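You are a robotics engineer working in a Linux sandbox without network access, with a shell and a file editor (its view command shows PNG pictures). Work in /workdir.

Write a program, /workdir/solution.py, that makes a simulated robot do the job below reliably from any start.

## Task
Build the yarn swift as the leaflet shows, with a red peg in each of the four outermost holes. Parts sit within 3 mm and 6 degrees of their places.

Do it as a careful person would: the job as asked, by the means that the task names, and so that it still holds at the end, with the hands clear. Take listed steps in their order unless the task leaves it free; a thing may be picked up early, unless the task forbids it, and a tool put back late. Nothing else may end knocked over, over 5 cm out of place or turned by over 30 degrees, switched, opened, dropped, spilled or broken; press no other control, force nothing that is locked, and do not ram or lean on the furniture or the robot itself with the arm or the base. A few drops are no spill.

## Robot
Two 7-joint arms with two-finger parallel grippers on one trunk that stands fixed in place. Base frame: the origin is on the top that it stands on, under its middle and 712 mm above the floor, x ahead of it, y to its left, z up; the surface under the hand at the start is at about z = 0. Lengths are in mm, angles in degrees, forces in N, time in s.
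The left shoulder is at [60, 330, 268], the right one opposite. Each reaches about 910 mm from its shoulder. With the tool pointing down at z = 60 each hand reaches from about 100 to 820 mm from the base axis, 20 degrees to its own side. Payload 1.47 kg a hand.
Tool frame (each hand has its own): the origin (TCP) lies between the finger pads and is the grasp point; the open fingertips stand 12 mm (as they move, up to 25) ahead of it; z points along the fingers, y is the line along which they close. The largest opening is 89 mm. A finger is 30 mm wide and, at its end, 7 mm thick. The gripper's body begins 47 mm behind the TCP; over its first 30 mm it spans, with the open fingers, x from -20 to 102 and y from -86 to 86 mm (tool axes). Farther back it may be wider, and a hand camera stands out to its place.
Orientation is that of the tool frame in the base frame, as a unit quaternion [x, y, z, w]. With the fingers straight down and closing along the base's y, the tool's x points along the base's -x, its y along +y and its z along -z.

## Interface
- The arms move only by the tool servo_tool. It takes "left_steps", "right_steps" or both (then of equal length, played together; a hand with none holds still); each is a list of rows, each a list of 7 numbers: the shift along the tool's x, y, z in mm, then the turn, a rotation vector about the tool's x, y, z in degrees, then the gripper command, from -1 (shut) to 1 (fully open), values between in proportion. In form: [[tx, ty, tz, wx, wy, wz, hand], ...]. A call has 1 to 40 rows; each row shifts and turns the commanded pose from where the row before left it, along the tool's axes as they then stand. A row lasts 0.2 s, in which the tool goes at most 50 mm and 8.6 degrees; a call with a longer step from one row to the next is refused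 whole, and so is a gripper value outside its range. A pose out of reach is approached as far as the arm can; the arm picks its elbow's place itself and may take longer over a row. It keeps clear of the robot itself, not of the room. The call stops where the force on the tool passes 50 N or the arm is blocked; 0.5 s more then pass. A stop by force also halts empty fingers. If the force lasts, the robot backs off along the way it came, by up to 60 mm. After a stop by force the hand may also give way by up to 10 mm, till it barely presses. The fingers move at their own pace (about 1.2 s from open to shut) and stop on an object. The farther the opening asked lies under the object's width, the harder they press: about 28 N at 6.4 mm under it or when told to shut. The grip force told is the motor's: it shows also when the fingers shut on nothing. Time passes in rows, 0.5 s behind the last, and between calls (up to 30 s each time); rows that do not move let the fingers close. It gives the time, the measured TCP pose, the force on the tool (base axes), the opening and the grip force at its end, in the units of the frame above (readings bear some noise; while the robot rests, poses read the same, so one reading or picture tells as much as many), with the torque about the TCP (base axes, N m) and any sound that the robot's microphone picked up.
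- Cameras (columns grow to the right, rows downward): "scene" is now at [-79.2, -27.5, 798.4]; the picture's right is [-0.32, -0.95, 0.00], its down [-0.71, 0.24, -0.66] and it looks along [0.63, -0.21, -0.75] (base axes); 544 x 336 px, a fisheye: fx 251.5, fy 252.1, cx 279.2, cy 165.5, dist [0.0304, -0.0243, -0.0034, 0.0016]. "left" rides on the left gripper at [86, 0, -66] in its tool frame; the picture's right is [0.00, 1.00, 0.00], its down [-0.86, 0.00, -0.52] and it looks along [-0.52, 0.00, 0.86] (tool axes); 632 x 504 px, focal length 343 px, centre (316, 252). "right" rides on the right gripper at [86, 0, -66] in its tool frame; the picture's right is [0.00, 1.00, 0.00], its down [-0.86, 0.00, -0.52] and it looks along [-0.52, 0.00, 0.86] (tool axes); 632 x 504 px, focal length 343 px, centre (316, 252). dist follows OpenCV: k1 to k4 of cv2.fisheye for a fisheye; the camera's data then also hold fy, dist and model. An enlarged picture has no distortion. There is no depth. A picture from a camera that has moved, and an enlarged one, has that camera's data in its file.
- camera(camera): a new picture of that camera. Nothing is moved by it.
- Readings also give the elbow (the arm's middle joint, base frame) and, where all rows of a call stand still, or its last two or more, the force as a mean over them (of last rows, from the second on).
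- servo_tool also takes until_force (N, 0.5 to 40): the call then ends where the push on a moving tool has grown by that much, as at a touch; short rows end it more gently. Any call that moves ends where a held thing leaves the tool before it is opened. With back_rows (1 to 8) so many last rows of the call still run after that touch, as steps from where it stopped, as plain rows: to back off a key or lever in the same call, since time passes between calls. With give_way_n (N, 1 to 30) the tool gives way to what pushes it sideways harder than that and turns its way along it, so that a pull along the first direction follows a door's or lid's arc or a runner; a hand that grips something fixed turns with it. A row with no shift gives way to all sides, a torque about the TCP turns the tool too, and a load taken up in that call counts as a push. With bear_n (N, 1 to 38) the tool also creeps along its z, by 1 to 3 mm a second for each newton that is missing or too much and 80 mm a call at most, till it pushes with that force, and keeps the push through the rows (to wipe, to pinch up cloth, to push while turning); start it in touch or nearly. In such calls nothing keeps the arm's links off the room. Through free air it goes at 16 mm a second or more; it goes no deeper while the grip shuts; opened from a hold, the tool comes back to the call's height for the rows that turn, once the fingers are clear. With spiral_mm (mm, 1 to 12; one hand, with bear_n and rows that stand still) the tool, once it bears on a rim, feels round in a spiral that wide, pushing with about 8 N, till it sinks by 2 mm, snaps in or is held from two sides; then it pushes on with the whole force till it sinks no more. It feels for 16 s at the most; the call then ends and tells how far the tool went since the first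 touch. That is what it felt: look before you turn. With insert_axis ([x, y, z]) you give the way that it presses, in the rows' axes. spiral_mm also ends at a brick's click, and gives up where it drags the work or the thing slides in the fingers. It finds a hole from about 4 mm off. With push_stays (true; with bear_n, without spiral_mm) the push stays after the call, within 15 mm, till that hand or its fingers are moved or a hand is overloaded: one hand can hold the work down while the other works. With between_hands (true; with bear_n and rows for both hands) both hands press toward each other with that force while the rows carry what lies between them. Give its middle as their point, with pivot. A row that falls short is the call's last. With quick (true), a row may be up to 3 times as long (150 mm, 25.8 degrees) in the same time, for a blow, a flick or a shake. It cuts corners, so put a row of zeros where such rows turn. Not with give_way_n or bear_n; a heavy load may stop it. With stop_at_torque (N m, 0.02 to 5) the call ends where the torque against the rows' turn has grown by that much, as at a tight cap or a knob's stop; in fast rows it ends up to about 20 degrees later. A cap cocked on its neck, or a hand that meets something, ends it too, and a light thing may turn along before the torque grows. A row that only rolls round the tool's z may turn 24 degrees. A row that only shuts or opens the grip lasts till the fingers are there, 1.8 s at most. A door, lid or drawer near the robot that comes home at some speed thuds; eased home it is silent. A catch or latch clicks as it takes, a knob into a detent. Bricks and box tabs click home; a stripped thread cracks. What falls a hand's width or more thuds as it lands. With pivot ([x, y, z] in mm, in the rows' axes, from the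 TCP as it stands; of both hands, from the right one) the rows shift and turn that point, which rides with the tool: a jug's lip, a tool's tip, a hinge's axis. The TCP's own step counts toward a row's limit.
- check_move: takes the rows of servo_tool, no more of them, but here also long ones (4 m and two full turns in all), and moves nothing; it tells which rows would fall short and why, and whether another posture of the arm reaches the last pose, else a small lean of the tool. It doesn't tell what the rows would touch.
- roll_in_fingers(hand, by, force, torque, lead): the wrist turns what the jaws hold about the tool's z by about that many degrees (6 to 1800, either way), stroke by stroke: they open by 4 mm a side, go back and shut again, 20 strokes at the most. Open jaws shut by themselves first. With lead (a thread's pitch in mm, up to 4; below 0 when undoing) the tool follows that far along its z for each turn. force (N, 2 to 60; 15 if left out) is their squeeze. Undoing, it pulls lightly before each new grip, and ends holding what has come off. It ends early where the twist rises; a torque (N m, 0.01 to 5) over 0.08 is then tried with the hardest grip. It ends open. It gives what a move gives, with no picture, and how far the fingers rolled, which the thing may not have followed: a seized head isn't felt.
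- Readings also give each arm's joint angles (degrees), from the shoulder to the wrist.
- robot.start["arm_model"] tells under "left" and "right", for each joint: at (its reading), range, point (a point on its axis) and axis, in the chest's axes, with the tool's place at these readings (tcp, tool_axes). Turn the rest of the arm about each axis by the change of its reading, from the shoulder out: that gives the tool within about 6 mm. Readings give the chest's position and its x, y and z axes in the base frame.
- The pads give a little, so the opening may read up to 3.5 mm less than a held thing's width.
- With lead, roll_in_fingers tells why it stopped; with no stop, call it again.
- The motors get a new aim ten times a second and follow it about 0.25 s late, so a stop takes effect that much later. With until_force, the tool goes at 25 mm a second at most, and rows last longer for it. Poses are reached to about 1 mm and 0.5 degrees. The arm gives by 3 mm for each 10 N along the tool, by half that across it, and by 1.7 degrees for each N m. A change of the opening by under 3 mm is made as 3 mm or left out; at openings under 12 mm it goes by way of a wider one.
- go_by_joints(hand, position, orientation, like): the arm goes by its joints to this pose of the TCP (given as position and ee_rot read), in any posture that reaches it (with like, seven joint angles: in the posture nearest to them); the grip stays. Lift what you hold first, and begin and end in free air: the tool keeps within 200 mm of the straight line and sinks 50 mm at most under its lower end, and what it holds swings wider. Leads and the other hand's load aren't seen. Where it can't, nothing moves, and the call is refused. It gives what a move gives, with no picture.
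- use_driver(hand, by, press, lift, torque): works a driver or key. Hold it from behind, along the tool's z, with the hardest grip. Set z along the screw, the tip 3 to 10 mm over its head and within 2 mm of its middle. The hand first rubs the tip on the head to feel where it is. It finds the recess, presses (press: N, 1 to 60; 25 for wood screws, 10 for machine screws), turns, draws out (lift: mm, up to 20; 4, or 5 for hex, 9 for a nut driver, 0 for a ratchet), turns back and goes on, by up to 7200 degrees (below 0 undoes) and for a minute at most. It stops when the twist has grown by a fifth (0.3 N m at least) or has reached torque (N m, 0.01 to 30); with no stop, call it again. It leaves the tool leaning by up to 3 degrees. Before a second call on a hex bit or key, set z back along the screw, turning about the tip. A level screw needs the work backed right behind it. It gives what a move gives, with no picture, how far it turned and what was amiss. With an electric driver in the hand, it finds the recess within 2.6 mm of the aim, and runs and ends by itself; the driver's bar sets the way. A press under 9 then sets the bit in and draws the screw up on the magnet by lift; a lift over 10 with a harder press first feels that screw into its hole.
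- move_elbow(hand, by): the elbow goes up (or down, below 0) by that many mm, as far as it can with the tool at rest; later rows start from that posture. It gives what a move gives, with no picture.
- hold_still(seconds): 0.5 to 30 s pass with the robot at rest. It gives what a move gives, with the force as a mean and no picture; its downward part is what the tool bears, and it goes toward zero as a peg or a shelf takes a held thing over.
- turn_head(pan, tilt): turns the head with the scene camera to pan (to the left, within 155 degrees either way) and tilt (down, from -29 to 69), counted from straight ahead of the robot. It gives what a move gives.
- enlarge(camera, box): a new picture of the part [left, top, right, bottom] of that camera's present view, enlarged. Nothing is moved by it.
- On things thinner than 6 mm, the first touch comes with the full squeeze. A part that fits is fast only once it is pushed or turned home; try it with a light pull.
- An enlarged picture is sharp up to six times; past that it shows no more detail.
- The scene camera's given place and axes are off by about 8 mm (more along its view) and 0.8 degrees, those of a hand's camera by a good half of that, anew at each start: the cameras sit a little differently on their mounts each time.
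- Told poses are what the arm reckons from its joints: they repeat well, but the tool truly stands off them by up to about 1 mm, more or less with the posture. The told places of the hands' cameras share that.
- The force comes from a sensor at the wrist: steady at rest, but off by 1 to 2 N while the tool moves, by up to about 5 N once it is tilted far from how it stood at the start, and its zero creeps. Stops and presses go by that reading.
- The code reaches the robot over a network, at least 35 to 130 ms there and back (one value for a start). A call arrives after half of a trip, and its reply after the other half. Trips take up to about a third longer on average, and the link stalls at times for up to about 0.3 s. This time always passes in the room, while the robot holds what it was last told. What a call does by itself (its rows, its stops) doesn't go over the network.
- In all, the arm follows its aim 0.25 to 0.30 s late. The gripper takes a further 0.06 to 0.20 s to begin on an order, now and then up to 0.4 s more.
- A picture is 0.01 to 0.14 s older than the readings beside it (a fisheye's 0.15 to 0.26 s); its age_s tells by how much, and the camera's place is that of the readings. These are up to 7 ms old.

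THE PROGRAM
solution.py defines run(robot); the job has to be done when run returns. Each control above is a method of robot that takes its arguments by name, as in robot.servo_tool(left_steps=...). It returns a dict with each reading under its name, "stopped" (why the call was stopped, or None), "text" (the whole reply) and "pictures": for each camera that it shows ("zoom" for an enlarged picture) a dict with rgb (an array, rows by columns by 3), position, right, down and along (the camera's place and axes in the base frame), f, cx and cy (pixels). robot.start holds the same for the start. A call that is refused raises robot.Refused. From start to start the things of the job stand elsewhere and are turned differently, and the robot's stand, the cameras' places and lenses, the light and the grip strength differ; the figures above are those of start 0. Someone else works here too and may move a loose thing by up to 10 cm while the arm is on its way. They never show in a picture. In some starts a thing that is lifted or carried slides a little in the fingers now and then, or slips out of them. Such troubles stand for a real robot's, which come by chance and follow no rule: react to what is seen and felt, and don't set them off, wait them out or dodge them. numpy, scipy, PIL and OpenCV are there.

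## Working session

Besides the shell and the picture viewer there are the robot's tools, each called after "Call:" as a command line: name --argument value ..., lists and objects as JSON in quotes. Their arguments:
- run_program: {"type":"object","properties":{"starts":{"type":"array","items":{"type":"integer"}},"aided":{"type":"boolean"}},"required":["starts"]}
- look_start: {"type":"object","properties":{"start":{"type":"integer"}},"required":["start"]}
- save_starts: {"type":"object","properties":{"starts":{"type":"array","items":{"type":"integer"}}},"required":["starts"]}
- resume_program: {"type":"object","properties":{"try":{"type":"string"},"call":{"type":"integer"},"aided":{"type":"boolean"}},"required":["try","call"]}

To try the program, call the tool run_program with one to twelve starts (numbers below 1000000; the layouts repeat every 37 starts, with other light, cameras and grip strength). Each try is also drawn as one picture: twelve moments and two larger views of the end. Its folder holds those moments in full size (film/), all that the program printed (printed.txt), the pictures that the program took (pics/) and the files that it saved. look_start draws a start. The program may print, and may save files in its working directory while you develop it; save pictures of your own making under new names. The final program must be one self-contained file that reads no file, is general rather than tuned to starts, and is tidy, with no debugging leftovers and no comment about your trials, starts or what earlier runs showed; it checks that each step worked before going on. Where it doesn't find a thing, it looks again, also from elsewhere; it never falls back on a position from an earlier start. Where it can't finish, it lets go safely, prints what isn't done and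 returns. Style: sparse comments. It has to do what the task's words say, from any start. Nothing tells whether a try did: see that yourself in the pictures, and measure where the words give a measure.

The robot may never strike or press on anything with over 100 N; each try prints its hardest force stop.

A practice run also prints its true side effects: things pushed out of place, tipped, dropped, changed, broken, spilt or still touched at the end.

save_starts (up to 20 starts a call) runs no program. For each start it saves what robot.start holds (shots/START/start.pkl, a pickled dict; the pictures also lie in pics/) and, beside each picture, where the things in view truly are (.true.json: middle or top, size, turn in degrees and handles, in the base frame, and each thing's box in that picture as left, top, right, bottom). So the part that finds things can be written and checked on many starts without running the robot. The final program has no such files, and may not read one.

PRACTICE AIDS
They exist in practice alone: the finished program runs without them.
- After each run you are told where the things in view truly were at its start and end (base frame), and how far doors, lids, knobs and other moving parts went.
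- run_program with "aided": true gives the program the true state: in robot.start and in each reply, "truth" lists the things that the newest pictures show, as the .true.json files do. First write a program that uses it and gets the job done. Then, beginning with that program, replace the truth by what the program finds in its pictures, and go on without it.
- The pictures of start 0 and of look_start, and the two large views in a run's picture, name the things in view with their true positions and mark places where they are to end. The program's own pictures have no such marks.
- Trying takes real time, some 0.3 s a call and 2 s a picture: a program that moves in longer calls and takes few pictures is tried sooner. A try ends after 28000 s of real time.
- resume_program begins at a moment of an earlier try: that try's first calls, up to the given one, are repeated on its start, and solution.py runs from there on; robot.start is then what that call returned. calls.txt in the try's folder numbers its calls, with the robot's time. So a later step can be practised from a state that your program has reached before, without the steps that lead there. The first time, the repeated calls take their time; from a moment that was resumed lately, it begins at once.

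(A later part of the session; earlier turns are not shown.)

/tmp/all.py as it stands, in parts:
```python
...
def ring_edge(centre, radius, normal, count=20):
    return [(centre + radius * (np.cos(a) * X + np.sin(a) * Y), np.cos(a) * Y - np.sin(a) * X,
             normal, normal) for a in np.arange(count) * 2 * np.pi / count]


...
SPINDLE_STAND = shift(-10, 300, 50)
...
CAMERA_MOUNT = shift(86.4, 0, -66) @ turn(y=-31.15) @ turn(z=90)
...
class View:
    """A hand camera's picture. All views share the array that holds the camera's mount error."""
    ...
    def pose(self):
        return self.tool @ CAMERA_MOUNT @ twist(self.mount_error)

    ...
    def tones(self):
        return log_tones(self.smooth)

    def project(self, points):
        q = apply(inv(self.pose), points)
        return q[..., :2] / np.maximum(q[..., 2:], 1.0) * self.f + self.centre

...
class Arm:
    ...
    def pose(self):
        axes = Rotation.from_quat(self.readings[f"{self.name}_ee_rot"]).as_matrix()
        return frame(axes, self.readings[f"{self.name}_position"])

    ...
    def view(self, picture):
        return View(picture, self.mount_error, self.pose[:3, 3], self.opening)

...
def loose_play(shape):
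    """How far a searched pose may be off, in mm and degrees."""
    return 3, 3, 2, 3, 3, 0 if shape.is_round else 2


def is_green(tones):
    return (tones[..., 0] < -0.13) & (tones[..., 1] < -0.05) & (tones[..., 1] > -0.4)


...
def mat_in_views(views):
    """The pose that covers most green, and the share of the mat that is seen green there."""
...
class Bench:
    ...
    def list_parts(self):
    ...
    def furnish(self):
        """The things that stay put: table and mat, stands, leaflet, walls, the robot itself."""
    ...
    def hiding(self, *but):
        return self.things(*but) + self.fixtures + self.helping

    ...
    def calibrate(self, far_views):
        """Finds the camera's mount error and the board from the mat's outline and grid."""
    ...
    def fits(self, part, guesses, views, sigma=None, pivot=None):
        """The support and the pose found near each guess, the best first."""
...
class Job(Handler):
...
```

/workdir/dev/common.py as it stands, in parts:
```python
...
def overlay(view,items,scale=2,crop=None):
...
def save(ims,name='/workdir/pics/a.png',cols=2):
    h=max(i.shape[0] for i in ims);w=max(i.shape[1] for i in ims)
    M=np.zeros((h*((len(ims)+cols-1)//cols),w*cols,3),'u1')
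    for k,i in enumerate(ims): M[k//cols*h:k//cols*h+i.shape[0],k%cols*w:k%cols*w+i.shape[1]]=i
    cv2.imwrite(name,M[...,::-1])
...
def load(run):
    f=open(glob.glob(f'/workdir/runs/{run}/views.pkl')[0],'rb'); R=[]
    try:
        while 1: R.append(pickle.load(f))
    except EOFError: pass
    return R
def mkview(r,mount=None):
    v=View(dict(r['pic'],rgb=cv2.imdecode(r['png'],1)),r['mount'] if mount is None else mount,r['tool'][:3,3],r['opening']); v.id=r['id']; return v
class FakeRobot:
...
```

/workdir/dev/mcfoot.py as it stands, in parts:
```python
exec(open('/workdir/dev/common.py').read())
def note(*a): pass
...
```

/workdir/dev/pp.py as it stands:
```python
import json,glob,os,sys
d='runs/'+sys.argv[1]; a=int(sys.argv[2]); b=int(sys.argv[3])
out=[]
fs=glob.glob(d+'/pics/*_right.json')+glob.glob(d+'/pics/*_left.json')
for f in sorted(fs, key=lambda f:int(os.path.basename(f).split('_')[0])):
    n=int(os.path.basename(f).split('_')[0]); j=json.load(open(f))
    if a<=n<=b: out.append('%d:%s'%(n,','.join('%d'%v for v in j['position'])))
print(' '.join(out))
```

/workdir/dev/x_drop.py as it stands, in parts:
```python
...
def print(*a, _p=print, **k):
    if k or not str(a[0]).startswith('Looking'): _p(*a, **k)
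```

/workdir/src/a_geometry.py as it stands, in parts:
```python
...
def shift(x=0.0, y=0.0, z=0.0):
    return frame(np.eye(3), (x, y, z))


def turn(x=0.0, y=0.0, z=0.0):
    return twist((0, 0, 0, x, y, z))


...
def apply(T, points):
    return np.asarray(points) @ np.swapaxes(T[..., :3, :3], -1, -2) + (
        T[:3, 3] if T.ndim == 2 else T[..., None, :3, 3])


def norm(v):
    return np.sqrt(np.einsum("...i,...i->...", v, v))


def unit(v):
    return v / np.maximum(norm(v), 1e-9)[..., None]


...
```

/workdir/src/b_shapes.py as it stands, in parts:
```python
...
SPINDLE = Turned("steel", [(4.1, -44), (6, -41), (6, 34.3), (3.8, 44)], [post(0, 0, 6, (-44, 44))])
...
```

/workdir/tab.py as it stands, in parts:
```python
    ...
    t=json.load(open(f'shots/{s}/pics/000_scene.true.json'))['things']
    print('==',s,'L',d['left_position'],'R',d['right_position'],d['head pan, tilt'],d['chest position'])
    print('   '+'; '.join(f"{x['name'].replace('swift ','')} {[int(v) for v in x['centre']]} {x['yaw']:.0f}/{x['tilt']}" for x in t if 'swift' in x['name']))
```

```bash
cd /workdir && mkdir -p keep && for s in 161 164 168; do cp -r runs/093_start$s/pics keep/$s; done; du -sh keep; python dev/pp.py 093_start168 0 420; cat src/d_search.py
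```

```text
375M	keep
0:-17,-731,363 0:376,-24,401 11:484,-641,395 14:483,-420,396 18:483,-200,395 21:483,20,395 25:259,-168,266 30:401,-281,265 34:278,-432,266 41:421,-238,180 44:420,-237,141 50:423,-237,130 55:375,198,124 58:375,198,99 62:376,198,95 66:375,198,152 74:346,41,179 78:345,41,138 84:345,41,128 88:414,-300,153 92:414,-301,126 95:415,-300,98 100:414,-300,158 108:299,74,228 111:299,73,188 117:298,74,198 128:466,27,395 132:466,-191,396 135:466,-411,395 138:466,-631,396 142:405,-94,266 147:459,-205,266 151:406,-95,266 155:459,-205,265 160:406,-94,266 164:460,-204,266 169:465,58,396 173:466,-180,396 176:466,-421,395 179:467,-660,395 191:405,-95,263 195:459,-205,266 200:406,-95,266 204:460,-204,265 208:407,-95,265 213:460,-204,265 218:184,199,396 221:202,-7,395 225:264,-215,395 228:328,-484,396 231:341,-735,396 235:407,-94,268 239:459,-204,266 243:406,-94,265 247:460,-203,266 252:406,-94,265 256:460,-204,266 261:338,137,397 264:335,-108,394 267:289,-380,395 271:212,-599,397 274:189,-807,394 277:408,-95,266 282:460,-203,266 286:406,-94,266 290:460,-204,266 294:407,-94,266 299:460,-204,265 304:465,-50,396 307:466,-218,395 310:466,-384,396 313:465,-551,396 317:404,-94,266 321:460,-205,265 325:407,-95,265 329:459,-205,265 333:407,-95,265 338:460,-205,265 343:466,57,396 346:467,-180,396 349:466,-421,396 352:466,-661,396 364:404,-94,265 368:460,-206,265 372:407,-95,265 376:460,-205,265 383:336,-124,179 386:337,-123,136 393:467,28,396 396:465,-191,396 399:465,-411,395 402:466,-631,394 408:396,-237,179 411:401,-235,138 418:466,29,394


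# ---------------------------------------------------------------- finding things

# log(R/G) and log(B/G) relative to the mat's: their middle, their spread, their slant.
COLOURS = {"mat": ((0.0, 0.0), (0.11, 0.07), 0.0),
           "teal": ((-0.07, 0.18), (0.28, 0.09), 0.0),
           "red": ((1.05, 0.12), (0.26, 0.25), 0.0),
           "brown": ((0.62, -0.02), (0.11, 0.19), 0.7),
           "beech": ((0.55, -0.19), (0.13, 0.16), 0.2),
           "cream": ((0.35, 0.04), (0.10, 0.12), 0.0),
           "steel": ((0.30, 0.10), (0.18, 0.15), 0.0)}


class Evidence:
    """Where a view shows one colour, and up to what height each pixel is hidden."""

    def __init__(self, view, colour, tint, others=(), ignored=()):
        self.view = view
        middle, width, slant = COLOURS[colour]
        a, b, light = cv2.split(view.tones - np.float32(tint + (*middle, 0)))
        burnt = view.smooth > 248
        a, b = a * ~(burnt[..., 0] & (a < 0)), b * ~(burnt[..., 1] & (b > 0))
        distance = ((a + slant * b) / width[0]) ** 2 + (b / width[1]) ** 2
        if colour not in ("cream", "steel", "beech"):
            distance[burnt[..., 0] & (view.smooth[..., 1] > 200)] = 9
        darkest = -0.3 if colour in ("cream", "steel") else -1.2
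        self.like = np.clip((light - darkest) * 4 + 1, 0, 1) / (1 + distance ** 3)
        self.cover = np.full(a.shape, -np.inf, np.float32)
        fingers = [s.moved(view.tool) for s in finger_solids(view.opening)]
        layers = [(s.pose[2, 3], s) for s in others] + [(1e4, s) for s in (*ignored, *fingers)]
        to_camera = inv(view.pose)
        for height, solid in sorted(layers, key=lambda layer: layer[0]):
            points = surface(solid, max(solid.half.min(), solid.half.max() / 6))
            points = points[apply(to_camera, points)[:, 2] > 10]
            if len(points):
                hull = cv2.convexHull(view.project(points).astype(np.int32))
                cv2.fillConvexPoly(self.cover, hull, float(height))

    @cached_property
    def near_edge(self):
        change = cv2.morphologyEx(self.view.tones, cv2.MORPH_GRADIENT, np.ones((4, 4)))
        strong = (contrast(change) > 0.7).astype(np.uint8)
        distance = cv2.distanceTransform(1 - strong, cv2.DIST_L2, 3)
        return cv2.blur(self.like, (5, 5)) * (distance < 22 * self.view.f / self.view.pose[2, 3])

    def pixels(self, points):
        """The indices of the points' pixels, and which of the points can be seen."""
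        pixels = self.view.project(points)
        seen = self.view.inside(pixels, 0)
        u, v = np.moveaxis((pixels * seen[..., None] + 0.5).astype(int), -1, 0)
        return (v, u), seen & (self.cover[v, u] < points[..., 2])


def contrast(change):
    size = norm(change * np.float32([10, 10, 5])) ** 2
    return size / (1 + size)


def match(shape, poses, evidence, gap=2.0):
    """From 0 to 1 for each pose: how well the pictures show the shape's outline and holes."""
    axes, origins = poses[:, :3, :3], poses[:, :3, 3]
    sums = np.zeros((4, len(poses)))

    def placed(i, points):
        return np.einsum("nij,nj->ni", axes[i], points)

    def faces(eyes, points, normals):
        return eyes @ normals.T - (points * normals).sum(1)

    points, tangents, first, second = np.moveaxis(shape.probes, 1, 0)
    for e in evidence:
        tones = e.view.tones
        eyes = np.einsum("nji,nj->ni", axes, e.view.pose[:3, 3] - origins)
        i, k = np.nonzero(faces(eyes, points, first) * faces(eyes, points, second) < 0)
        out = unit(np.cross(tangents[k], eyes[i] - points[k]))
        out = placed(i, out * gap * np.sign((out * (first + second)[k]).sum(1))[:, None])
        at = placed(i, points[k]) + origins[i]
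        (inner, seen), (outer, seen_too) = e.pixels(at - out), e.pixels(at + out)
        seen &= seen_too
        step = np.maximum(contrast(tones[inner] - tones[outer]) * (1 - 0.25 * e.like[outer]), 0)
        sums[0] += np.bincount(i, seen * e.like[inner] * step, len(poses))
        sums[1] += np.bincount(i, seen, len(poses))
        i, k = np.nonzero(faces(eyes, *np.moveaxis(shape.holes, 1, 0)) > 0.5 * norm(eyes)[:, None])
        at = placed(i, shape.holes[k, 0]) + origins[i]
        hole, seen = e.pixels(at)
        rim = np.min([tones[e.pixels(at + 10 * side * axes[i, :, a])[0]][:, 2]
                      for side in (-1, 1) for a in (0, 1)], 0)
        dark = np.clip((rim - tones[hole][:, 2]) * 3, 0, 1)
        sums[2] += np.bincount(i, seen * dark, len(poses))
        sums[3] += np.bincount(i, seen, len(poses))
    holes = (sums[2] + 0.3) / (sums[3] + 0.5) if len(shape.holes) else 1.0
    return sums[0] / (sums[1] + 0.05 * len(points)) * (0.4 + 0.6 * holes)


def colour_share(points, evidence):
    total, count = 0, 0.3
    for e in evidence:
        pixels, seen = e.pixels(points)
        total, count = total + (e.near_edge[pixels] * seen).sum(-1), count + seen.sum(-1)
    return total / count


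def lying(shape, evidence, low, high, count=60000):
    """Poses between two corners of the table that have the shape's colour along their middle."""
    poses = []
    for rest, height in shape.rests:
        n = count // len(shape.rests)
        tries = int(np.prod(high - low) / 10 / len(shape.rests)) + n
        raised = RANDOM.uniform(0, 70, tries) * (RANDOM.random(tries) < 0.5)
        centres = np.c_[RANDOM.uniform(low, high, (tries, 2)), height + 4 + raised]
        likely = np.flatnonzero(colour_share(centres[:, None], evidence) > 0.45)
        if len(likely):
            pick = RANDOM.choice(likely, min(n, 100 * len(likely)))
            slope = np.arcsin(np.minimum(raised[pick] / shape.half.max(), 0.8))
            angles = np.c_[RANDOM.uniform(0, 2 * np.pi, len(pick)),
                           slope * RANDOM.integers(-1, 2, len(pick))]
            batch = np.tile(np.eye(4), (len(pick), 1, 1))
            batch[:, :3, :3] = Rotation.from_euler("ZY", angles).as_matrix() @ rest[:3, :3]
            batch[:, :3, 3] = centres[pick]
            share = colour_share(apply(batch, shape.core), evidence)
            poses += list(batch[np.argsort(-np.minimum(share, 0.75), kind="stable")[:n // 10]])
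    return poses


def polish(shape, pose, evidence, gaps, count=150):
    """Random search near a pose, ever finer. Returns the score and the pose."""
    for gap in gaps:
        sigma = np.repeat([gap, min(gap / shape.half.max(), 0.12)], 3) * (1, 1, 0.5, 0.5, 0.5, 1)
        steps = RANDOM.normal(0, 1, (count, 6)) * sigma * RANDOM.choice([0.4, 1, 2], (count, 1))
        steps[0] = 0
        poses = np.tile(pose, (count, 1, 1))
        poses[:, :3, :3] = Rotation.from_rotvec(steps[:, 3:]).as_matrix() @ pose[:3, :3]
        poses[:, :3, 3] += steps[:, :3]
        poses[1::3, :3, 3] += np.outer(RANDOM.normal(0, gap / 25, len(poses[1::3])),
                                       pose[:3, :3] @ shape.core[0])
        sunk = -apply(poses, shape.probes[::3, 0])[..., 2].min(1)
        scores = match(shape, poses, evidence, gap) - 0.02 * np.maximum(sunk - 2, 0)
        pose = poses[scores.argmax()]
    return scores.max(), pose


def search(shape, evidence, poses):
    """The few likeliest poses of a shape near any of the given ones."""
    if not poses:
        return []
    poses = np.array(poses)
    scores = match(shape, poses, evidence, min(6.0, 0.7 * shape.half.min()))
    marks, found = apply(poses, shape.core), []
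    while len(found) < 12 and scores.max() > 0.05:
        best = scores.argmax()
        found.append((0.0, poses[best]))
        same_way_up = np.abs(poses[:, 2, 2] - poses[best, 2, 2]) < 0.5
        scores[same_way_up & (norm(marks - marks[best]).max(1) < 20)] = 0
    for gaps, keep in (((5, 4, 3), 12), ((4, 3, 3, 2), 6), ((3, 2, 2, 2), 4)):
        found = sorted((polish(shape, pose, evidence, gaps) for _, pose in found[:keep]),
                       key=lambda result: -result[0])
    return [pose for score, pose in found if score > 0.2]


def search_by_top(shape, evidence, low, high):
    """Upright poses of a mirror-bright pin, of which only the top has a colour of its own."""
    x, y = np.meshgrid(*(np.arange(a, b, 2.5) for a, b in zip(low, high)))
    ring = np.array([edge[0] for edge in ring_edge(0 * Z, 9, Z, 8)])
    found = []
    for ground in (0, MAT_TOP, MAT_TOP + 18, MAT_TOP + 24):
        tops = np.c_[x.ravel(), y.ravel(), np.full(x.size, ground + 2 * shape.half[2])]
        tops = tops[colour_share(tops[:, None], evidence) > 0.6]
        if len(tops):
            around = colour_share(tops[:, None] + ring, evidence)
            best = np.argmax(colour_share(tops[:, None], evidence) - around)
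            found.append(shift(*tops[best] - shape.half[2] * Z))
    return found
```

View /workdir/runs/093_start168/film.png

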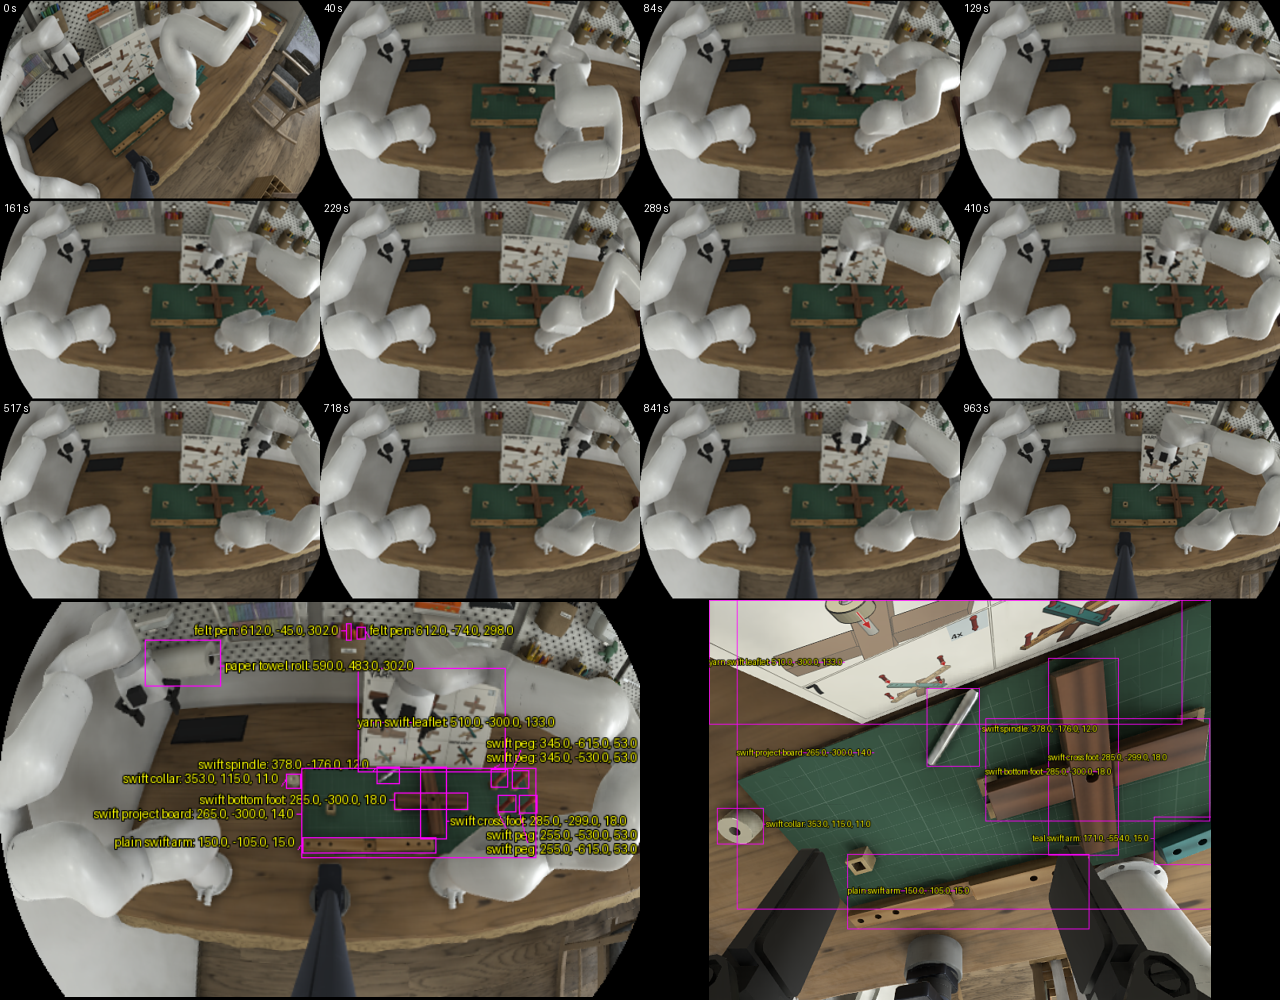

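```bash
cd /workdir && python dev/pp.py 093_start168 380 800 | tr ' ' '\n' | grep -vE ',39[3-8]$' | tr '\n' ' '; python - <<'E'
import cv2,numpy as np,glob,os
d='keep/168/'
Z=sorted(int(os.path.basename(f).split('_')[0]) for f in glob.glob(d+'*_zoom.png'))
print(Z)
ns=[min(z for z in Z if z>n) for n in (142,147,383,386,408,411)]
ims=[cv2.putText(cv2.resize(cv2.imread(d+f'{n:03d}_zoom.png'),(500,500)),str(n),(5,25),0,0.8,(0,0,255),2) for n in ns]
cv2.imwrite('pics/a.png',np.vstack([np.hstack(ims[:3]),np.hstack(ims[3:])]))
E
```

```text
383:336,-124,179 386:337,-123,136 408:396,-237,179 411:401,-235,138 433:338,-124,179 436:334,-121,132 464:413,-219,184 483:405,-95,264 488:460,-205,266 494:338,-124,178 497:336,-123,135 519:415,-220,181 522:416,-224,137 544:338,-130,178 547:339,-126,133 574:416,-223,184 577:417,-226,141 599:339,-129,177 602:338,-126,133 629:413,-219,183 632:414,-222,143 654:339,-125,186 657:341,-125,143 684:415,-222,181 704:406,-95,266 708:460,-205,265 712:407,-95,264 716:459,-205,266 720:407,-95,266 724:459,-205,266 [42, 45, 51, 56, 59, 63, 67, 75, 79, 85, 89, 93, 96, 101, 109, 112, 118, 143, 148, 152, 156, 161, 165, 192, 196, 201, 205, 209, 214, 236, 240, 244, 248, 253, 257, 278, 283, 287, 291, 295, 300, 318, 322, 326, 330, 334, 339, 365, 369, 373, 377, 384, 387, 409, 412, 434, 437, 465, 484, 489, 495, 498, 520, 523, 545, 548, 575, 578, 600, 603, 630, 633, 655, 658, 685, 705, 709, 713, 717, 721, 725]
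```

View /workdir/pics/a.png

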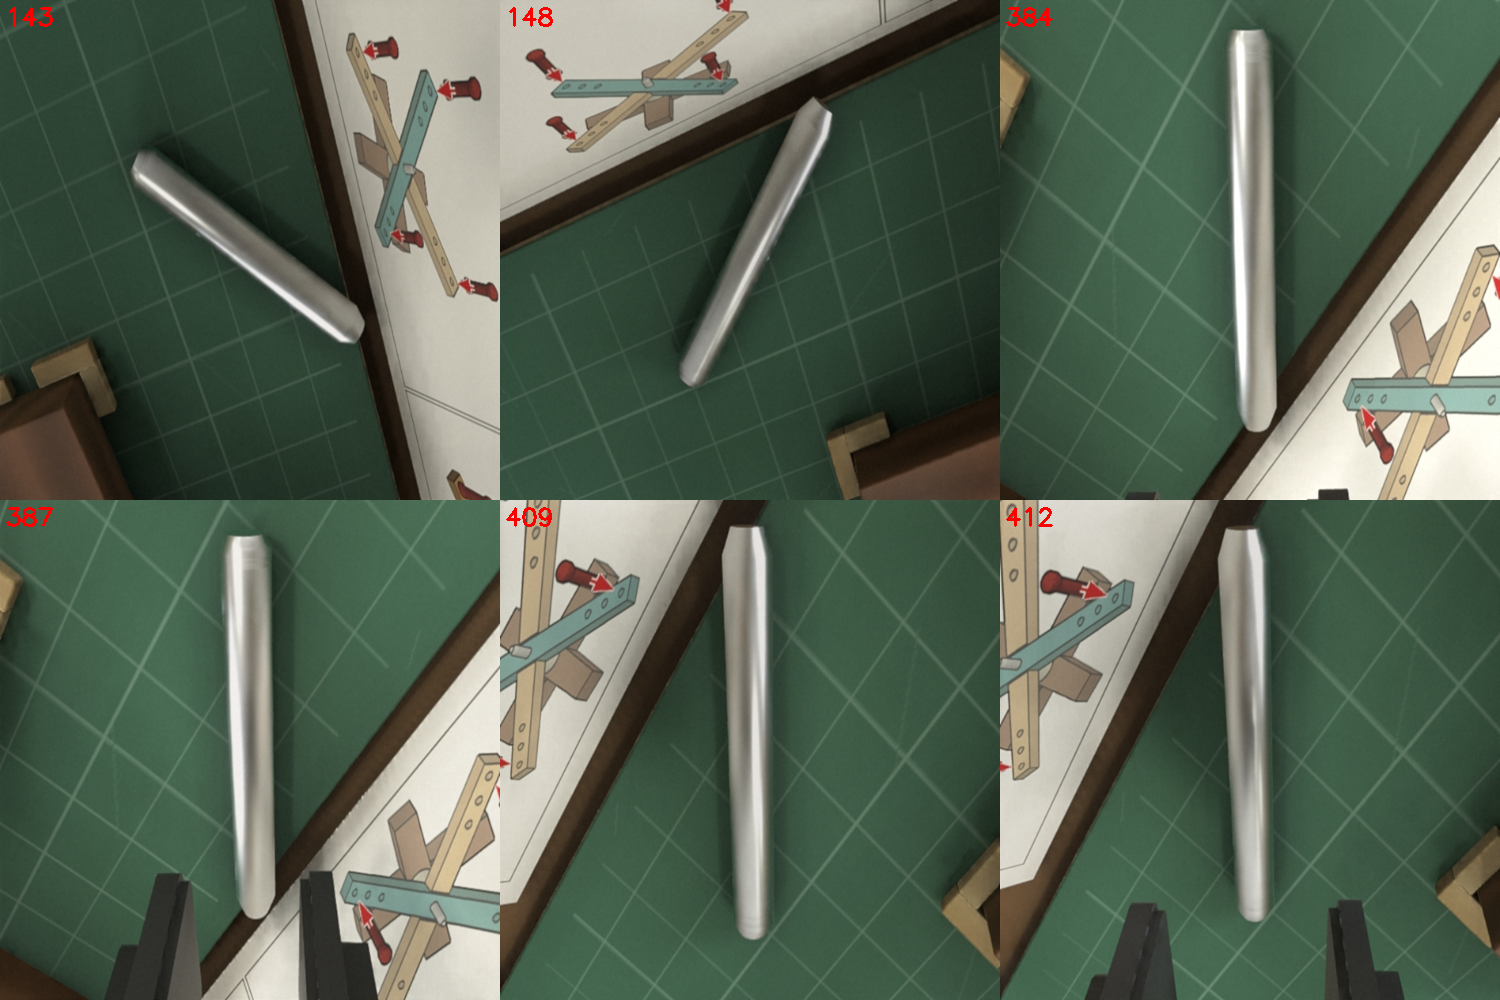

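```bash
cd /workdir && cat > dev/rp.py <<'E'
"""offline access to an unaided run's pictures: j, V = replay('168')"""
exec(open('/workdir/dev/common.py').read())
import json
def replay(s,hand='right'):
    D=f'/workdir/keep/{s}/'
    rob=FakeRobot(); j=Job(rob); rd=dict(rob.start)
    j.arm=Arm(rob,hand,rd); j.idle=Arm(rob,'left' if hand=='right' else 'right',rd)
    def V(n,opening=88.7):
        f=glob.glob(D+'%03d_*.json'%n)[0]
        p=json.load(open(f)); p['rgb']=cv2.imread(f[:-4]+'png')[...,::-1].copy()
        axes=np.column_stack([p[k] for k in ('right','down','along')]); R=axes@CAMERA_MOUNT[:3,:3].T
        v=View(p,j.arm.mount_error,np.array(p['position'])-R@CAMERA_MOUNT[:3,3],opening); v.id=n; return v
    c=D+'cal.pkl'
    if not os.path.exists(c):
        N=sorted(int(os.path.basename(f).split('_')[0]) for f in glob.glob(D+f'*_{hand}.json'))[1:]
        far=[V(n) for n in N[:4]]; near=iter([V(n) for n in N[4:7]])
        j.board,share=mat_in_views(far); j.furnish()
        j.go=lambda e: True; j.arm.raise_elbow=lambda:0; j.arm.look=lambda: next(near)
        assert j.calibrate(far)
        del j.go
        j.tint=np.median(np.vstack([v.tones[is_green(v.tones)] for v in far]),0)
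        pickle.dump((j.board,j.arm.mount_error,j.tint),open(c,'wb'))
    j.board,m,j.tint=pickle.load(open(c,'rb')); j.arm.mount_error[:]=m; j.furnish(); j.list_parts()
    return j,V
E
cat > /tmp/a.py <<'E'
exec(open('/workdir/dev/rp.py').read())
j,V=replay('168'); j.parts[1].pose=j.stack[0].pose; sp=j.spindle; sp.pose=None
views=[V(143),V(148)]
g=[shift(378,-176,12)@turn(z=a)@turn(y=90) for a in range(-70,-20,4)]
r=j.fits(sp,g,views,loose_play(SPINDLE)); P=r[0][1]; print(r[0][0],P[:3,3],P[:3,2])
ims=[]
for ns in ((143,148),(384,387),(409,412)):
    views=[V(n,36 if n>300 else 88.7) for n in ns]
    for Q in (P,P@turn(x=180)):
        s,R=j.fits(sp,[Q],views)[0]; print(ns,'%.3f'%s,R[:3,3],R[:3,2])
        ims.append(cv2.resize(overlay(views[1],[(SPINDLE,R,j.hiding(sp))],1),(600,600)))
save(ims[::2]+ims[1::2],cols=3)
E
python /tmp/a.py; sed -n 72,100p src/b_shapes.py
```

```text
cal [ 7.55  3.97  1.25 -0.   -0.08  0.62 -9.86 -9.36  0.    0.    0.    1.05] [ 264.88 -301.41    0.      0.      0.      0.05] [0.64 0.65 0.57] [0.85 0.9  0.73] 0.78
0.6830452882934035 [ 378.34 -176.51   11.68] [ 0.62 -0.79 -0.  ]
(143, 148) 0.678 [ 378.34 -176.52   11.68] [ 0.62 -0.79 -0.  ]
(143, 148) 0.669 [ 377.98 -176.41   10.54] [-0.61  0.79  0.03]
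(384, 387) 0.704 [ 378.58 -176.67   11.2 ] [ 0.62 -0.79  0.01]
(384, 387) 0.709 [ 378.67 -176.86   10.41] [-0.62  0.78 -0.02]
(409, 412) 0.751 [ 378.47 -176.54   11.98] [ 0.62 -0.79 -0.  ]
(409, 412) 0.717 [ 378.44 -176.53   12.04] [-0.62  0.79  0.01]

class Turned(Shape):
    """A turned part along z, given by its profile of (radius, z) from the bottom up."""

    is_round, axis = True, Z

    def __init__(self, colour, profile, solids, bore=0.0):
        self.colour, self.profile, self.solids = colour, np.array(profile, float), solids
        r, z = self.profile.T
        self.half = np.array([r.max(), r.max(), z.max()])
        closed = np.vstack([(0, z[0]), self.profile, (0, z[-1])])
        along = unit(np.diff(closed, axis=0))
        normals = along[:, ::-1] * (1, -1)
        rims = []
        for (radius, height), below, above in zip(self.profile, normals, normals[1:]):
            for point, tangent, _, _ in ring_edge(height * Z, radius, Z, int(12 + 2 * radius)):
                out = unit(point * (1, 1, 0))
                rims.append((point, tangent, below[0] * out + below[1] * Z,
                             above[0] * out + above[1] * Z))
        holes = [(z[0] * Z, -Z), (z[-1] * Z, Z)] if bore else []
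        for centre, normal in holes:
            rims += ring_edge(centre, bore / 2, normal)
        self.holes = np.array(holes).reshape(-1, 2, 3)
        self.edges = np.array(rims)
        self.flanks = np.array([(*(a + (b - a) * s / norm(b - a)), *normal)
                                for a, b, normal in zip(self.profile, self.profile[1:], normals[1:])
                                for s in spread(0, norm(b - a), 2.0) if normal[0] > 0.1])
        facets = [apply(turn(z=a), [(radius, 0, height), Z, (0.966, 0.259, 0), (0.966, -0.259, 0)])
                  for radius, height, _, _ in self.flanks[1::4] for a in range(0, 360, 30)]
```

View /workdir/pics/a.png

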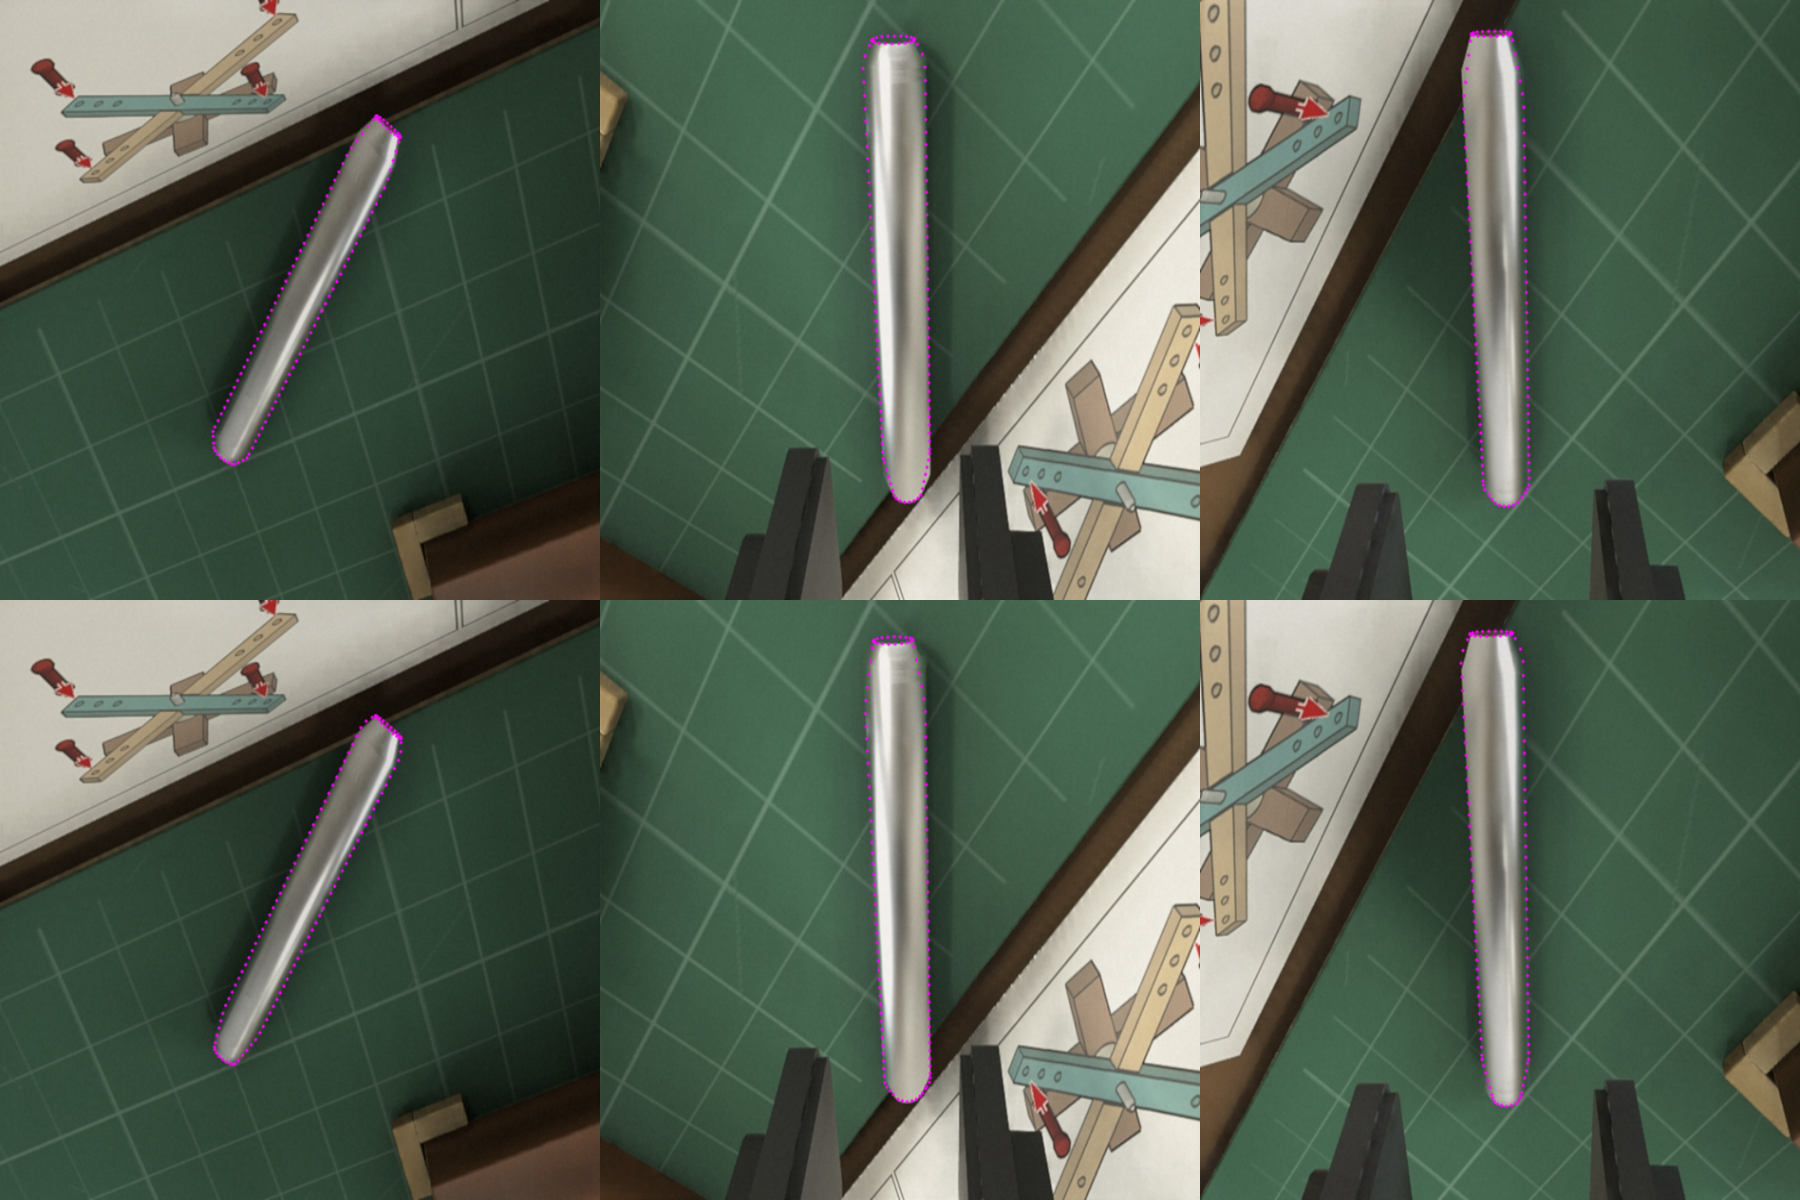

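```bash
cd /workdir; grep -hE "(MISS|locate) spindle \[[0-9]+, [0-9]+\] 2 " runs/0[2-9]*/log.txt | cut -c1-150 | awk '{print}' | sed -E 's/\[[^]]*\] 2 //' | sed -E 's/^ *[0-9.]+ +//' | awk '{printf "%s %s ",$1,$3; s=$0; sub(/^[^]]*\]/,"",s); print s}' | sort -k2 -n | tail -60; cat > /tmp/a.py <<'E'
exec(open('/workdir/dev/rp.py').read())
j,V=replay('168'); j.parts[1].pose=j.stack[0].pose; sp=j.spindle; sp.pose=None
P=shift(378.3,-176.5,12)@turn(z=-52)@turn(y=90)
def ends(pose,view):
    ring=np.array([e[0] for e in ring_edge(0*Z,6,Z,60)])
    ring=ring[ring@apply(inv(pose),view.pose[:3,3])>0]
    pts=ring+np.outer((39.5,32,-39.5,-32),Z)[:,None]
    c=cv2.remap(view.smooth,np.float32(view.project(apply(pose,pts))),None,cv2.INTER_LINEAR)
    return norm(c[::2]-c[1::2]).mean(1)
Zs=[143, 148, 152, 156, 192, 196, 373, 377, 384, 387, 409, 412, 434, 437, 484, 489, 495, 498, 520, 523, 545, 548, 575, 578, 600, 603, 630, 633, 655, 658]
for ns in zip(Zs[::2],Zs[1::2]):
    views=[V(n,36) for n in ns]; o=[]
    for Q in (P,P@turn(x=180)):
        s,R=j.fits(sp,[Q],views)[0]; o+=['%.2f'%s]+[ends(R,v).round() for v in views]
    print(ns,*o)
E
python /tmp/a.py
```

```text
[100 locate  locate spindle 0.86 [ 0.3  0.1  0.2 -0.3  0.  -0. ] T [308.0, -96.0, 50.0] -100.0/0 e[ 0.5 -0.2 -0.1]
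[101 locate  locate spindle 0.86 [-0.1  0.1 -0.3 -0.   0.   0. ] T [314.0, 279.0, 50.0] -165.0/0 e[-0.1 -0.4 -0.1]
[102 locate  locate spindle 0.85 [-0.1 -0.   0.9 -0.   0.4  0. ] T [259.0, 278.0, 50.0] -165.0/0 e[-0.1  0.4  0.1]
[103 locate  locate spindle 0.92 [  -0.3   -0.2   -0.7 -178.5    0.    -2.2] T [255.0, 50.0, 50.0] -90.0/0 e[-0.4  0.6 -2.2]
[107 MISS  MISS spindle 0.22 [ 0.5  3.2  0.8 -1.1  0.4  0.9] T [311.0, -273.0, 50.0] -125.0/0 e[-85.6 -92.1 -13.9]
[111 locate  locate spindle 0.86 [ 0.3 -0.5 -0.8 -0.3  0.1  0. ] T [277.0, 9.0, 50.0] -79.0/0 e[ 0.7 -0.  -0.4]
[125 locate  locate spindle 0.85 [ 0.1 -0.  -0.6 -0.3 -0.8 -0.5] T [365.0, -40.0, 12.0] -113.0/90 e[-0.1 -0.2 -0.6]
[126 locate  locate spindle 0.81 [-0.7 -0.8 -0.1  2.5 -1.3 -0.6] T [232.0, -302.0, 25.0] -34.0/70 e[ 0.5 -0.1  0.3]
[128 locate  locate spindle 0.85 [-0.1 -0.2  0.4  0.   0.1 -0. ] T [258.0, -320.0, 50.0] -143.0/0 e[0.2 0.7 0.2]
[134 locate  locate spindle 0.87 [-0.   0.  -0.  -0.1 -0.1 -0. ] T [365.0, -40.0, 12.0] -113.0/90 e[ 1.  -0.2 -5.2]
[135 locate  locate spindle 0.79 [ 0.  -0.   0.  -0.   0.   0.1] T [232.0, -302.0, 25.0] -34.0/70 e[ 0.2 -0.1 -0.1]
[135 locate  locate spindle 0.84 [-0.   0.7  0.4  0.8  0.4 -0. ] T [256.0, -177.0, 50.0] -126.0/0 e[ 0.7  0.  -0.9]
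[136 locate  locate spindle 0.88 [ 0.   0.1  0.4 -0.3  0.2  0. ] T [311.0, -273.0, 50.0] -125.0/0 e[-0.2 -0.3  0.2]
[154 locate  locate spindle 0.90 [ 1.  -0.5  0.1 -0.6 -1.   0. ] T [255.0, 50.0, 50.0] -90.0/0 e[ 0.1 -0.   0.3]
[155 locate  locate spindle 0.87 [ 0.6 -0.6  0.1 -0.7 -1.1  0. ] T [255.0, -50.0, 50.0] -90.0/0 e[ 0.3 -0.1  0.5]
[165 locate  locate spindle 0.81 [-1.7 -0.3 -3.4 -0.5 -0.7  1.3] T [362.0, -61.0, 12.0] -127.0/90 e[0.6 0.3 0.4]
[166 MISS  MISS spindle 0.06 [-0.6 -2.  -1.1  0.6 -0.2  0.2] T [255.0, -50.0, 50.0] -90.0/0 e[ 129.5 -120.6  -15.4]
[174 MISS  MISS spindle 0.21 [   5.     1.1    4.2   -5.4   -8.5 -176.8] T [255.0, -50.0, 50.0] -90.0/0 e[ 147.6 -133.3  -34.5]
[174 locate  locate spindle 0.90 [ 0.  -0.  -0.5 -0.6 -0.8 -0. ] T [362.0, -61.0, 12.0] -127.0/90 e[ 1.5 -0.2 -5.7]
[181 locate  locate spindle 0.84 [0.2 0.3 0.3 0.1 0.1 0. ] T [393.0, -123.0, 50.0] -112.0/0 e[-0.1 -0.2 -0.1]
[199 locate  locate spindle 0.83 [  0.6   0.5  -0.1   9.7   1.5 179.1] T [355.0, -178.0, 12.0] -155.0/90 e[ 1.1 -0.5  0.7]
[211 locate  locate spindle 0.91 [ -0.2   0.2  -0.3   2.9  -8.3 179.4] T [276.0, -194.0, 36.0] 115.0/90 e[-0.2  0.1 -0.6]
[220 locate  locate spindle 0.81 [ -0.1   0.   -0.7  22.1   0.5 178.3] T [276.0, -194.0, 36.0] 115.0/90 e[-1.4 -1.  -6.9]
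[227 locate  locate spindle 0.92 [   0.8   -0.1   -1.  -179.4   -0.1    1. ] T [255.0, 50.0, 50.0] -90.0/0 e[-0.1  0.4 -0.7]
[231 locate  locate spindle 0.77 [ 0.4  0.   0.2 -0.3 -0.1 -1.2] T [372.0, -126.0, 12.0] -157.0/90 e[ 1.3 -0.1  1.4]
[240 locate  locate spindle 0.82 [-0.   0.1  0.3  0.2  0.1 -0. ] T [372.0, -126.0, 12.0] -157.0/90 e[1.1 0.2 1.4]
[243 MISS  MISS spindle 0.07 [   1.    -1.3   -0.9 -125.8  -43.   119.7] T [276.0, -194.0, 36.0] 115.0/90 e[-212.1  167.1   -5.4]
[272 locate  locate spindle 0.87 [  0.1   0.2   0.3   1.1  -4.1 179.4] T [276.0, -194.0, 36.0] 115.0/90 e[ 0.1 -0.1 -0. ]
[281 locate  locate spindle 0.84 [ 0.1  0.2  0.8  0.3 -0.7  0.2] T [276.0, -194.0, 36.0] 115.0/90 e[-0.2 -0.3 -0.3]
[298 locate  locate spindle 0.80 [-1.3 -1.7 -1.6  0.7 -0.1  0.2] T [301.0, -279.0, 31.0] -148.0/61 e[-0.6 -1.4 -1.8]
[77 locate  locate spindle 0.89 [ 0.5 -0.4 -0.5 -0.4 -0.7  0. ] T [255.0, 50.0, 50.0] -90.0/0 e[0.5 0.3 0.1]
[97 locate  locate spindle 0.75 [-2.1 -0.8 -6.1 -7.1  3.5  1.5] T [232.0, -302.0, 25.0] -34.0/70 e[0.3 0.1 0.4]
[97 locate  locate spindle 0.86 [-0.1  0.3 -0.3  0.1 -0.1  0. ] T [355.0, -234.0, 50.0] -124.0/0 e[-0.2  0.4 -0.5]
[99 MISS  MISS spindle 0.20 [  -0.6   -0.7    0.2  135.2   19.  -117.2] T [311.0, -273.0, 50.0] -125.0/0 e[-102.3  -89.    -5.4]
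(143, 148) 0.67 [25. 11.] [19.  8.] 0.67 [12. 18.] [ 8. 18.]
(152, 156) 0.74 [22. 12.] [22. 10.] 0.72 [12. 17.] [11. 23.]
(192, 196) 0.65 [22. 14.] [23. 10.] 0.65 [14. 17.] [10. 22.]
(373, 377) 0.61 [16. 10.] [25.  8.] 0.58 [10. 13.] [ 8. 27.]
(384, 387) 0.70 [41. 26.] [34. 37.] 0.72 [27. 32.] [37. 21.]
(409, 412) 0.75 [20. 14.] [23. 13.] 0.72 [14. 20.] [13. 23.]
(434, 437) 0.73 [32. 19.] [40. 35.] 0.66 [19. 26.] [35. 28.]
(484, 489) 0.70 [19. 11.] [25. 10.] 0.68 [11. 14.] [10. 25.]
(495, 498) 0.65 [31. 20.] [25. 37.] 0.67 [20. 25.] [37. 16.]
(520, 523) 0.78 [21. 12.] [29. 11.] 0.69 [12. 21.] [12. 28.]
(545, 548) 0.69 [34. 22.] [39. 33.] 0.71 [22. 28.] [34. 28.]
(575, 578) 0.76 [22. 14.] [27. 14.] 0.66 [13. 22.] [13. 27.]
(600, 603) 0.76 [47. 30.] [25. 42.] 0.73 [29. 34.] [42. 13.]
(630, 633) 0.81 [24. 14.] [29. 13.] 0.73 [13. 24.] [12. 28.]
(655, 658) 0.68 [48. 17.] [28. 36.] 0.66 [17. 38.] [36. 18.]
```

```bash
cd /workdir && cat > /tmp/a.py <<'E'
exec(open('/workdir/dev/rp.py').read())
j,V=replay('168'); j.parts[1].pose=j.stack[0].pose; sp=j.spindle; sp.pose=None
P=shift(378.3,-176.5,12)@turn(z=-52)@turn(y=90)
def ends(pose,view):
    aside=unit(np.cross(Z,apply(inv(pose),view.pose[:3,3])))
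    def flank(side,z,inward=0):
        points=np.outer(side*(np.arange(4.5,7.5,0.2)-inward),aside)+z*Z
        return cv2.remap(view.smooth,np.float32(view.project(apply(pose,points)))[None],None,cv2.INTER_LINEAR)
    out=[]
    for end in (1,-1):
        t=0
        for side in (1,-1):
            straight,narrowed=(norm(flank(side,40*end,i)-flank(side,32*end)).mean() for i in (0,1.3))
            t+=np.log((straight+3)/(narrowed+3))
        out.append(t)
    return np.array(out)
Zs=[143, 148, 152, 156, 192, 196, 373, 377, 384, 387, 409, 412, 434, 437, 484, 489, 495, 498, 520, 523, 545, 548, 575, 578, 600, 603, 630, 633, 655, 658]
for ns in zip(Zs[::2],Zs[1::2]):
    views=[V(n,36) for n in ns]; o=[]
    for Q in (P,P@turn(x=180)):
        s,R=j.fits(sp,[Q],views)[0]; o+=['%.2f'%s]+[ends(R,v).round(1) for v in views]
    print(ns,*o)
print('upright'); U=j.board@SPINDLE_STAND
for n in (109,112):
    s,R=j.fits(sp,[U],[V(n,36)])[0]; print(n,s,ends(R,V(n,36)))
print('old runs')
for f in sorted(glob.glob('runs/*/views.pkl')):
    o=[]
    for r in load(f.split('/')[1]):
        if r['parts'] and r['pic']['f']>400 and r['parts'][2][1] is not None and r['parts'][2][0]=='spindle':
            Q=r['parts'][2][1]
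            if norm(Q[:2,3]-r['parts'][0][1][:2,3])>10 and r['held'] is None:
                v=mkview(r)
                if norm(v.project(Q[:3,3])-v.size/2)<60: o.append('%d(%.1f):%s'%(r['id'],Q[2,2],ends(Q,v).round(1)))
    if o: print(f.split('/')[1],*o)
E
python /tmp/a.py
```

```text
(143, 148) 0.67 [-2.9 -3.6] [-2.2 -2.3] 0.67 [-3.6 -3.8] [-2.2 -2.3]
(152, 156) 0.74 [-3.  -3.4] [-2.2 -1.8] 0.72 [-3.4 -3.3] [-1.8 -2.2]
(192, 196) 0.65 [-2.9 -3.6] [-2.4 -1.8] 0.65 [-3.7 -3.9] [-1.7 -2.6]
(373, 377) 0.61 [-3.5 -4.1] [-1.7 -2.6] 0.58 [-4.  -3.9] [-2.7 -1.7]
(384, 387) 0.70 [-2.8 -2.2] [-2.2 -1.2] 0.72 [-2.2 -3.1] [-1.2 -1.9]
(409, 412) 0.75 [-2.4 -1.9] [-2.3 -2.1] 0.72 [-1.8 -2.4] [-2.  -2.3]
(434, 437) 0.73 [-2.6 -2.2] [-2.  -1.2] 0.66 [-2.2 -2.6] [-1.2 -1.8]
(484, 489) 0.70 [-3.4 -3.7] [-2.2 -2. ] 0.68 [-3.7 -3.9] [-1.9 -2.2]
(495, 498) 0.65 [-2.8 -2.2] [-3.2 -0.9] 0.67 [-2.2 -2.7] [-0.9 -3.2]
(520, 523) 0.78 [-2.  -2.1] [-1.8 -0.8] 0.69 [-2.1 -2. ] [-0.7 -1.9]
(545, 548) 0.69 [-2.5 -2.1] [-2. -1.] 0.71 [-2.1 -2.8] [-1.  -1.7]
(575, 578) 0.76 [-2.4 -1.6] [-1.9 -0.9] 0.66 [-1.5 -2.4] [-0.8 -1.9]
(600, 603) 0.76 [-2.2 -1.4] [-3.5 -0.9] 0.73 [-1.3 -2.6] [-0.9 -3.1]
(630, 633) 0.81 [-1.7 -1.8] [-1.9 -1. ] 0.73 [-1.7 -1.8] [-0.8 -1.9]
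(655, 658) 0.68 [-1.8 -2.5] [-1.9 -0.7] 0.66 [-2.5 -2.2] [-0.8 -1.9]
upright
109 0.8696252343604374 [-2.12  0.69]
112 0.8332200088441294 [-1.63  0.3 ]
old runs
021_start1 34(1.0):[-1.8 -0.4]
021_start14 54(1.0):[-1.8 -0. ] 56(1.0):[-2.5 -0.1]
034_start30 36(1.0):[-2.   0.1] 38(1.0):[-1.2 -0.3]
036_start59 22(1.0):[-2.   0.5] 24(1.0):[-1.8 -0.3]
038_start45 22(1.0):[-1.7  0.1] 24(1.0):[-1.2 -0. ]
038_start49 38(1.0):[-0.9  0. ] 40(1.0):[-1.1  0.4]
039_start47 22(1.0):[-1.5  0.1] 24(1.0):[-1.5 -0.1] 36(1.0):[-1.8 -2.3] 38(1.0):[-0.8 -1.6]
039_start49 40(1.0):[-0.4  0.2] 42(1.0):[-0.6  0.1] 54(1.0):[-1.9 -0.2] 56(1.0):[-2.3  0.2]
```

```bash
cd /workdir && cat > /tmp/b.py <<'E'
exec(open('/workdir/dev/rp.py').read())
j,V=replay('168'); j.parts[1].pose=j.stack[0].pose; sp=j.spindle; sp.pose=None
P=shift(378.3,-176.5,12)@turn(z=-52)@turn(y=90)
ims=[]
for ns in ((143,148),(384,387),(409,412),(655,658)):
    views=[V(n,36) for n in ns]; s,R=j.fits(sp,[P],views)[0]
    for v in views:
        aside=unit(np.cross(Z,apply(inv(R),v.pose[:3,3])))
        zz,rr=np.meshgrid(np.arange(-48,48,1/14),np.arange(-8,8,1/14))
        im=cv2.remap(v.rgb,np.float32(v.project(apply(R,rr[...,None]*aside+zz[...,None]*Z))),None,cv2.INTER_CUBIC)
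        for z in (-44,-40,-32,32,40,44):
            for r in (-6,6): cv2.circle(im,(int((z+48)*14),int((r+8)*14)),2,(255,0,255),-1)
        ims.append(np.hstack([im[:,:340],im[:,-340:]]))
save(ims,cols=2)
E
python /tmp/b.py
```

```text
(no output)
```

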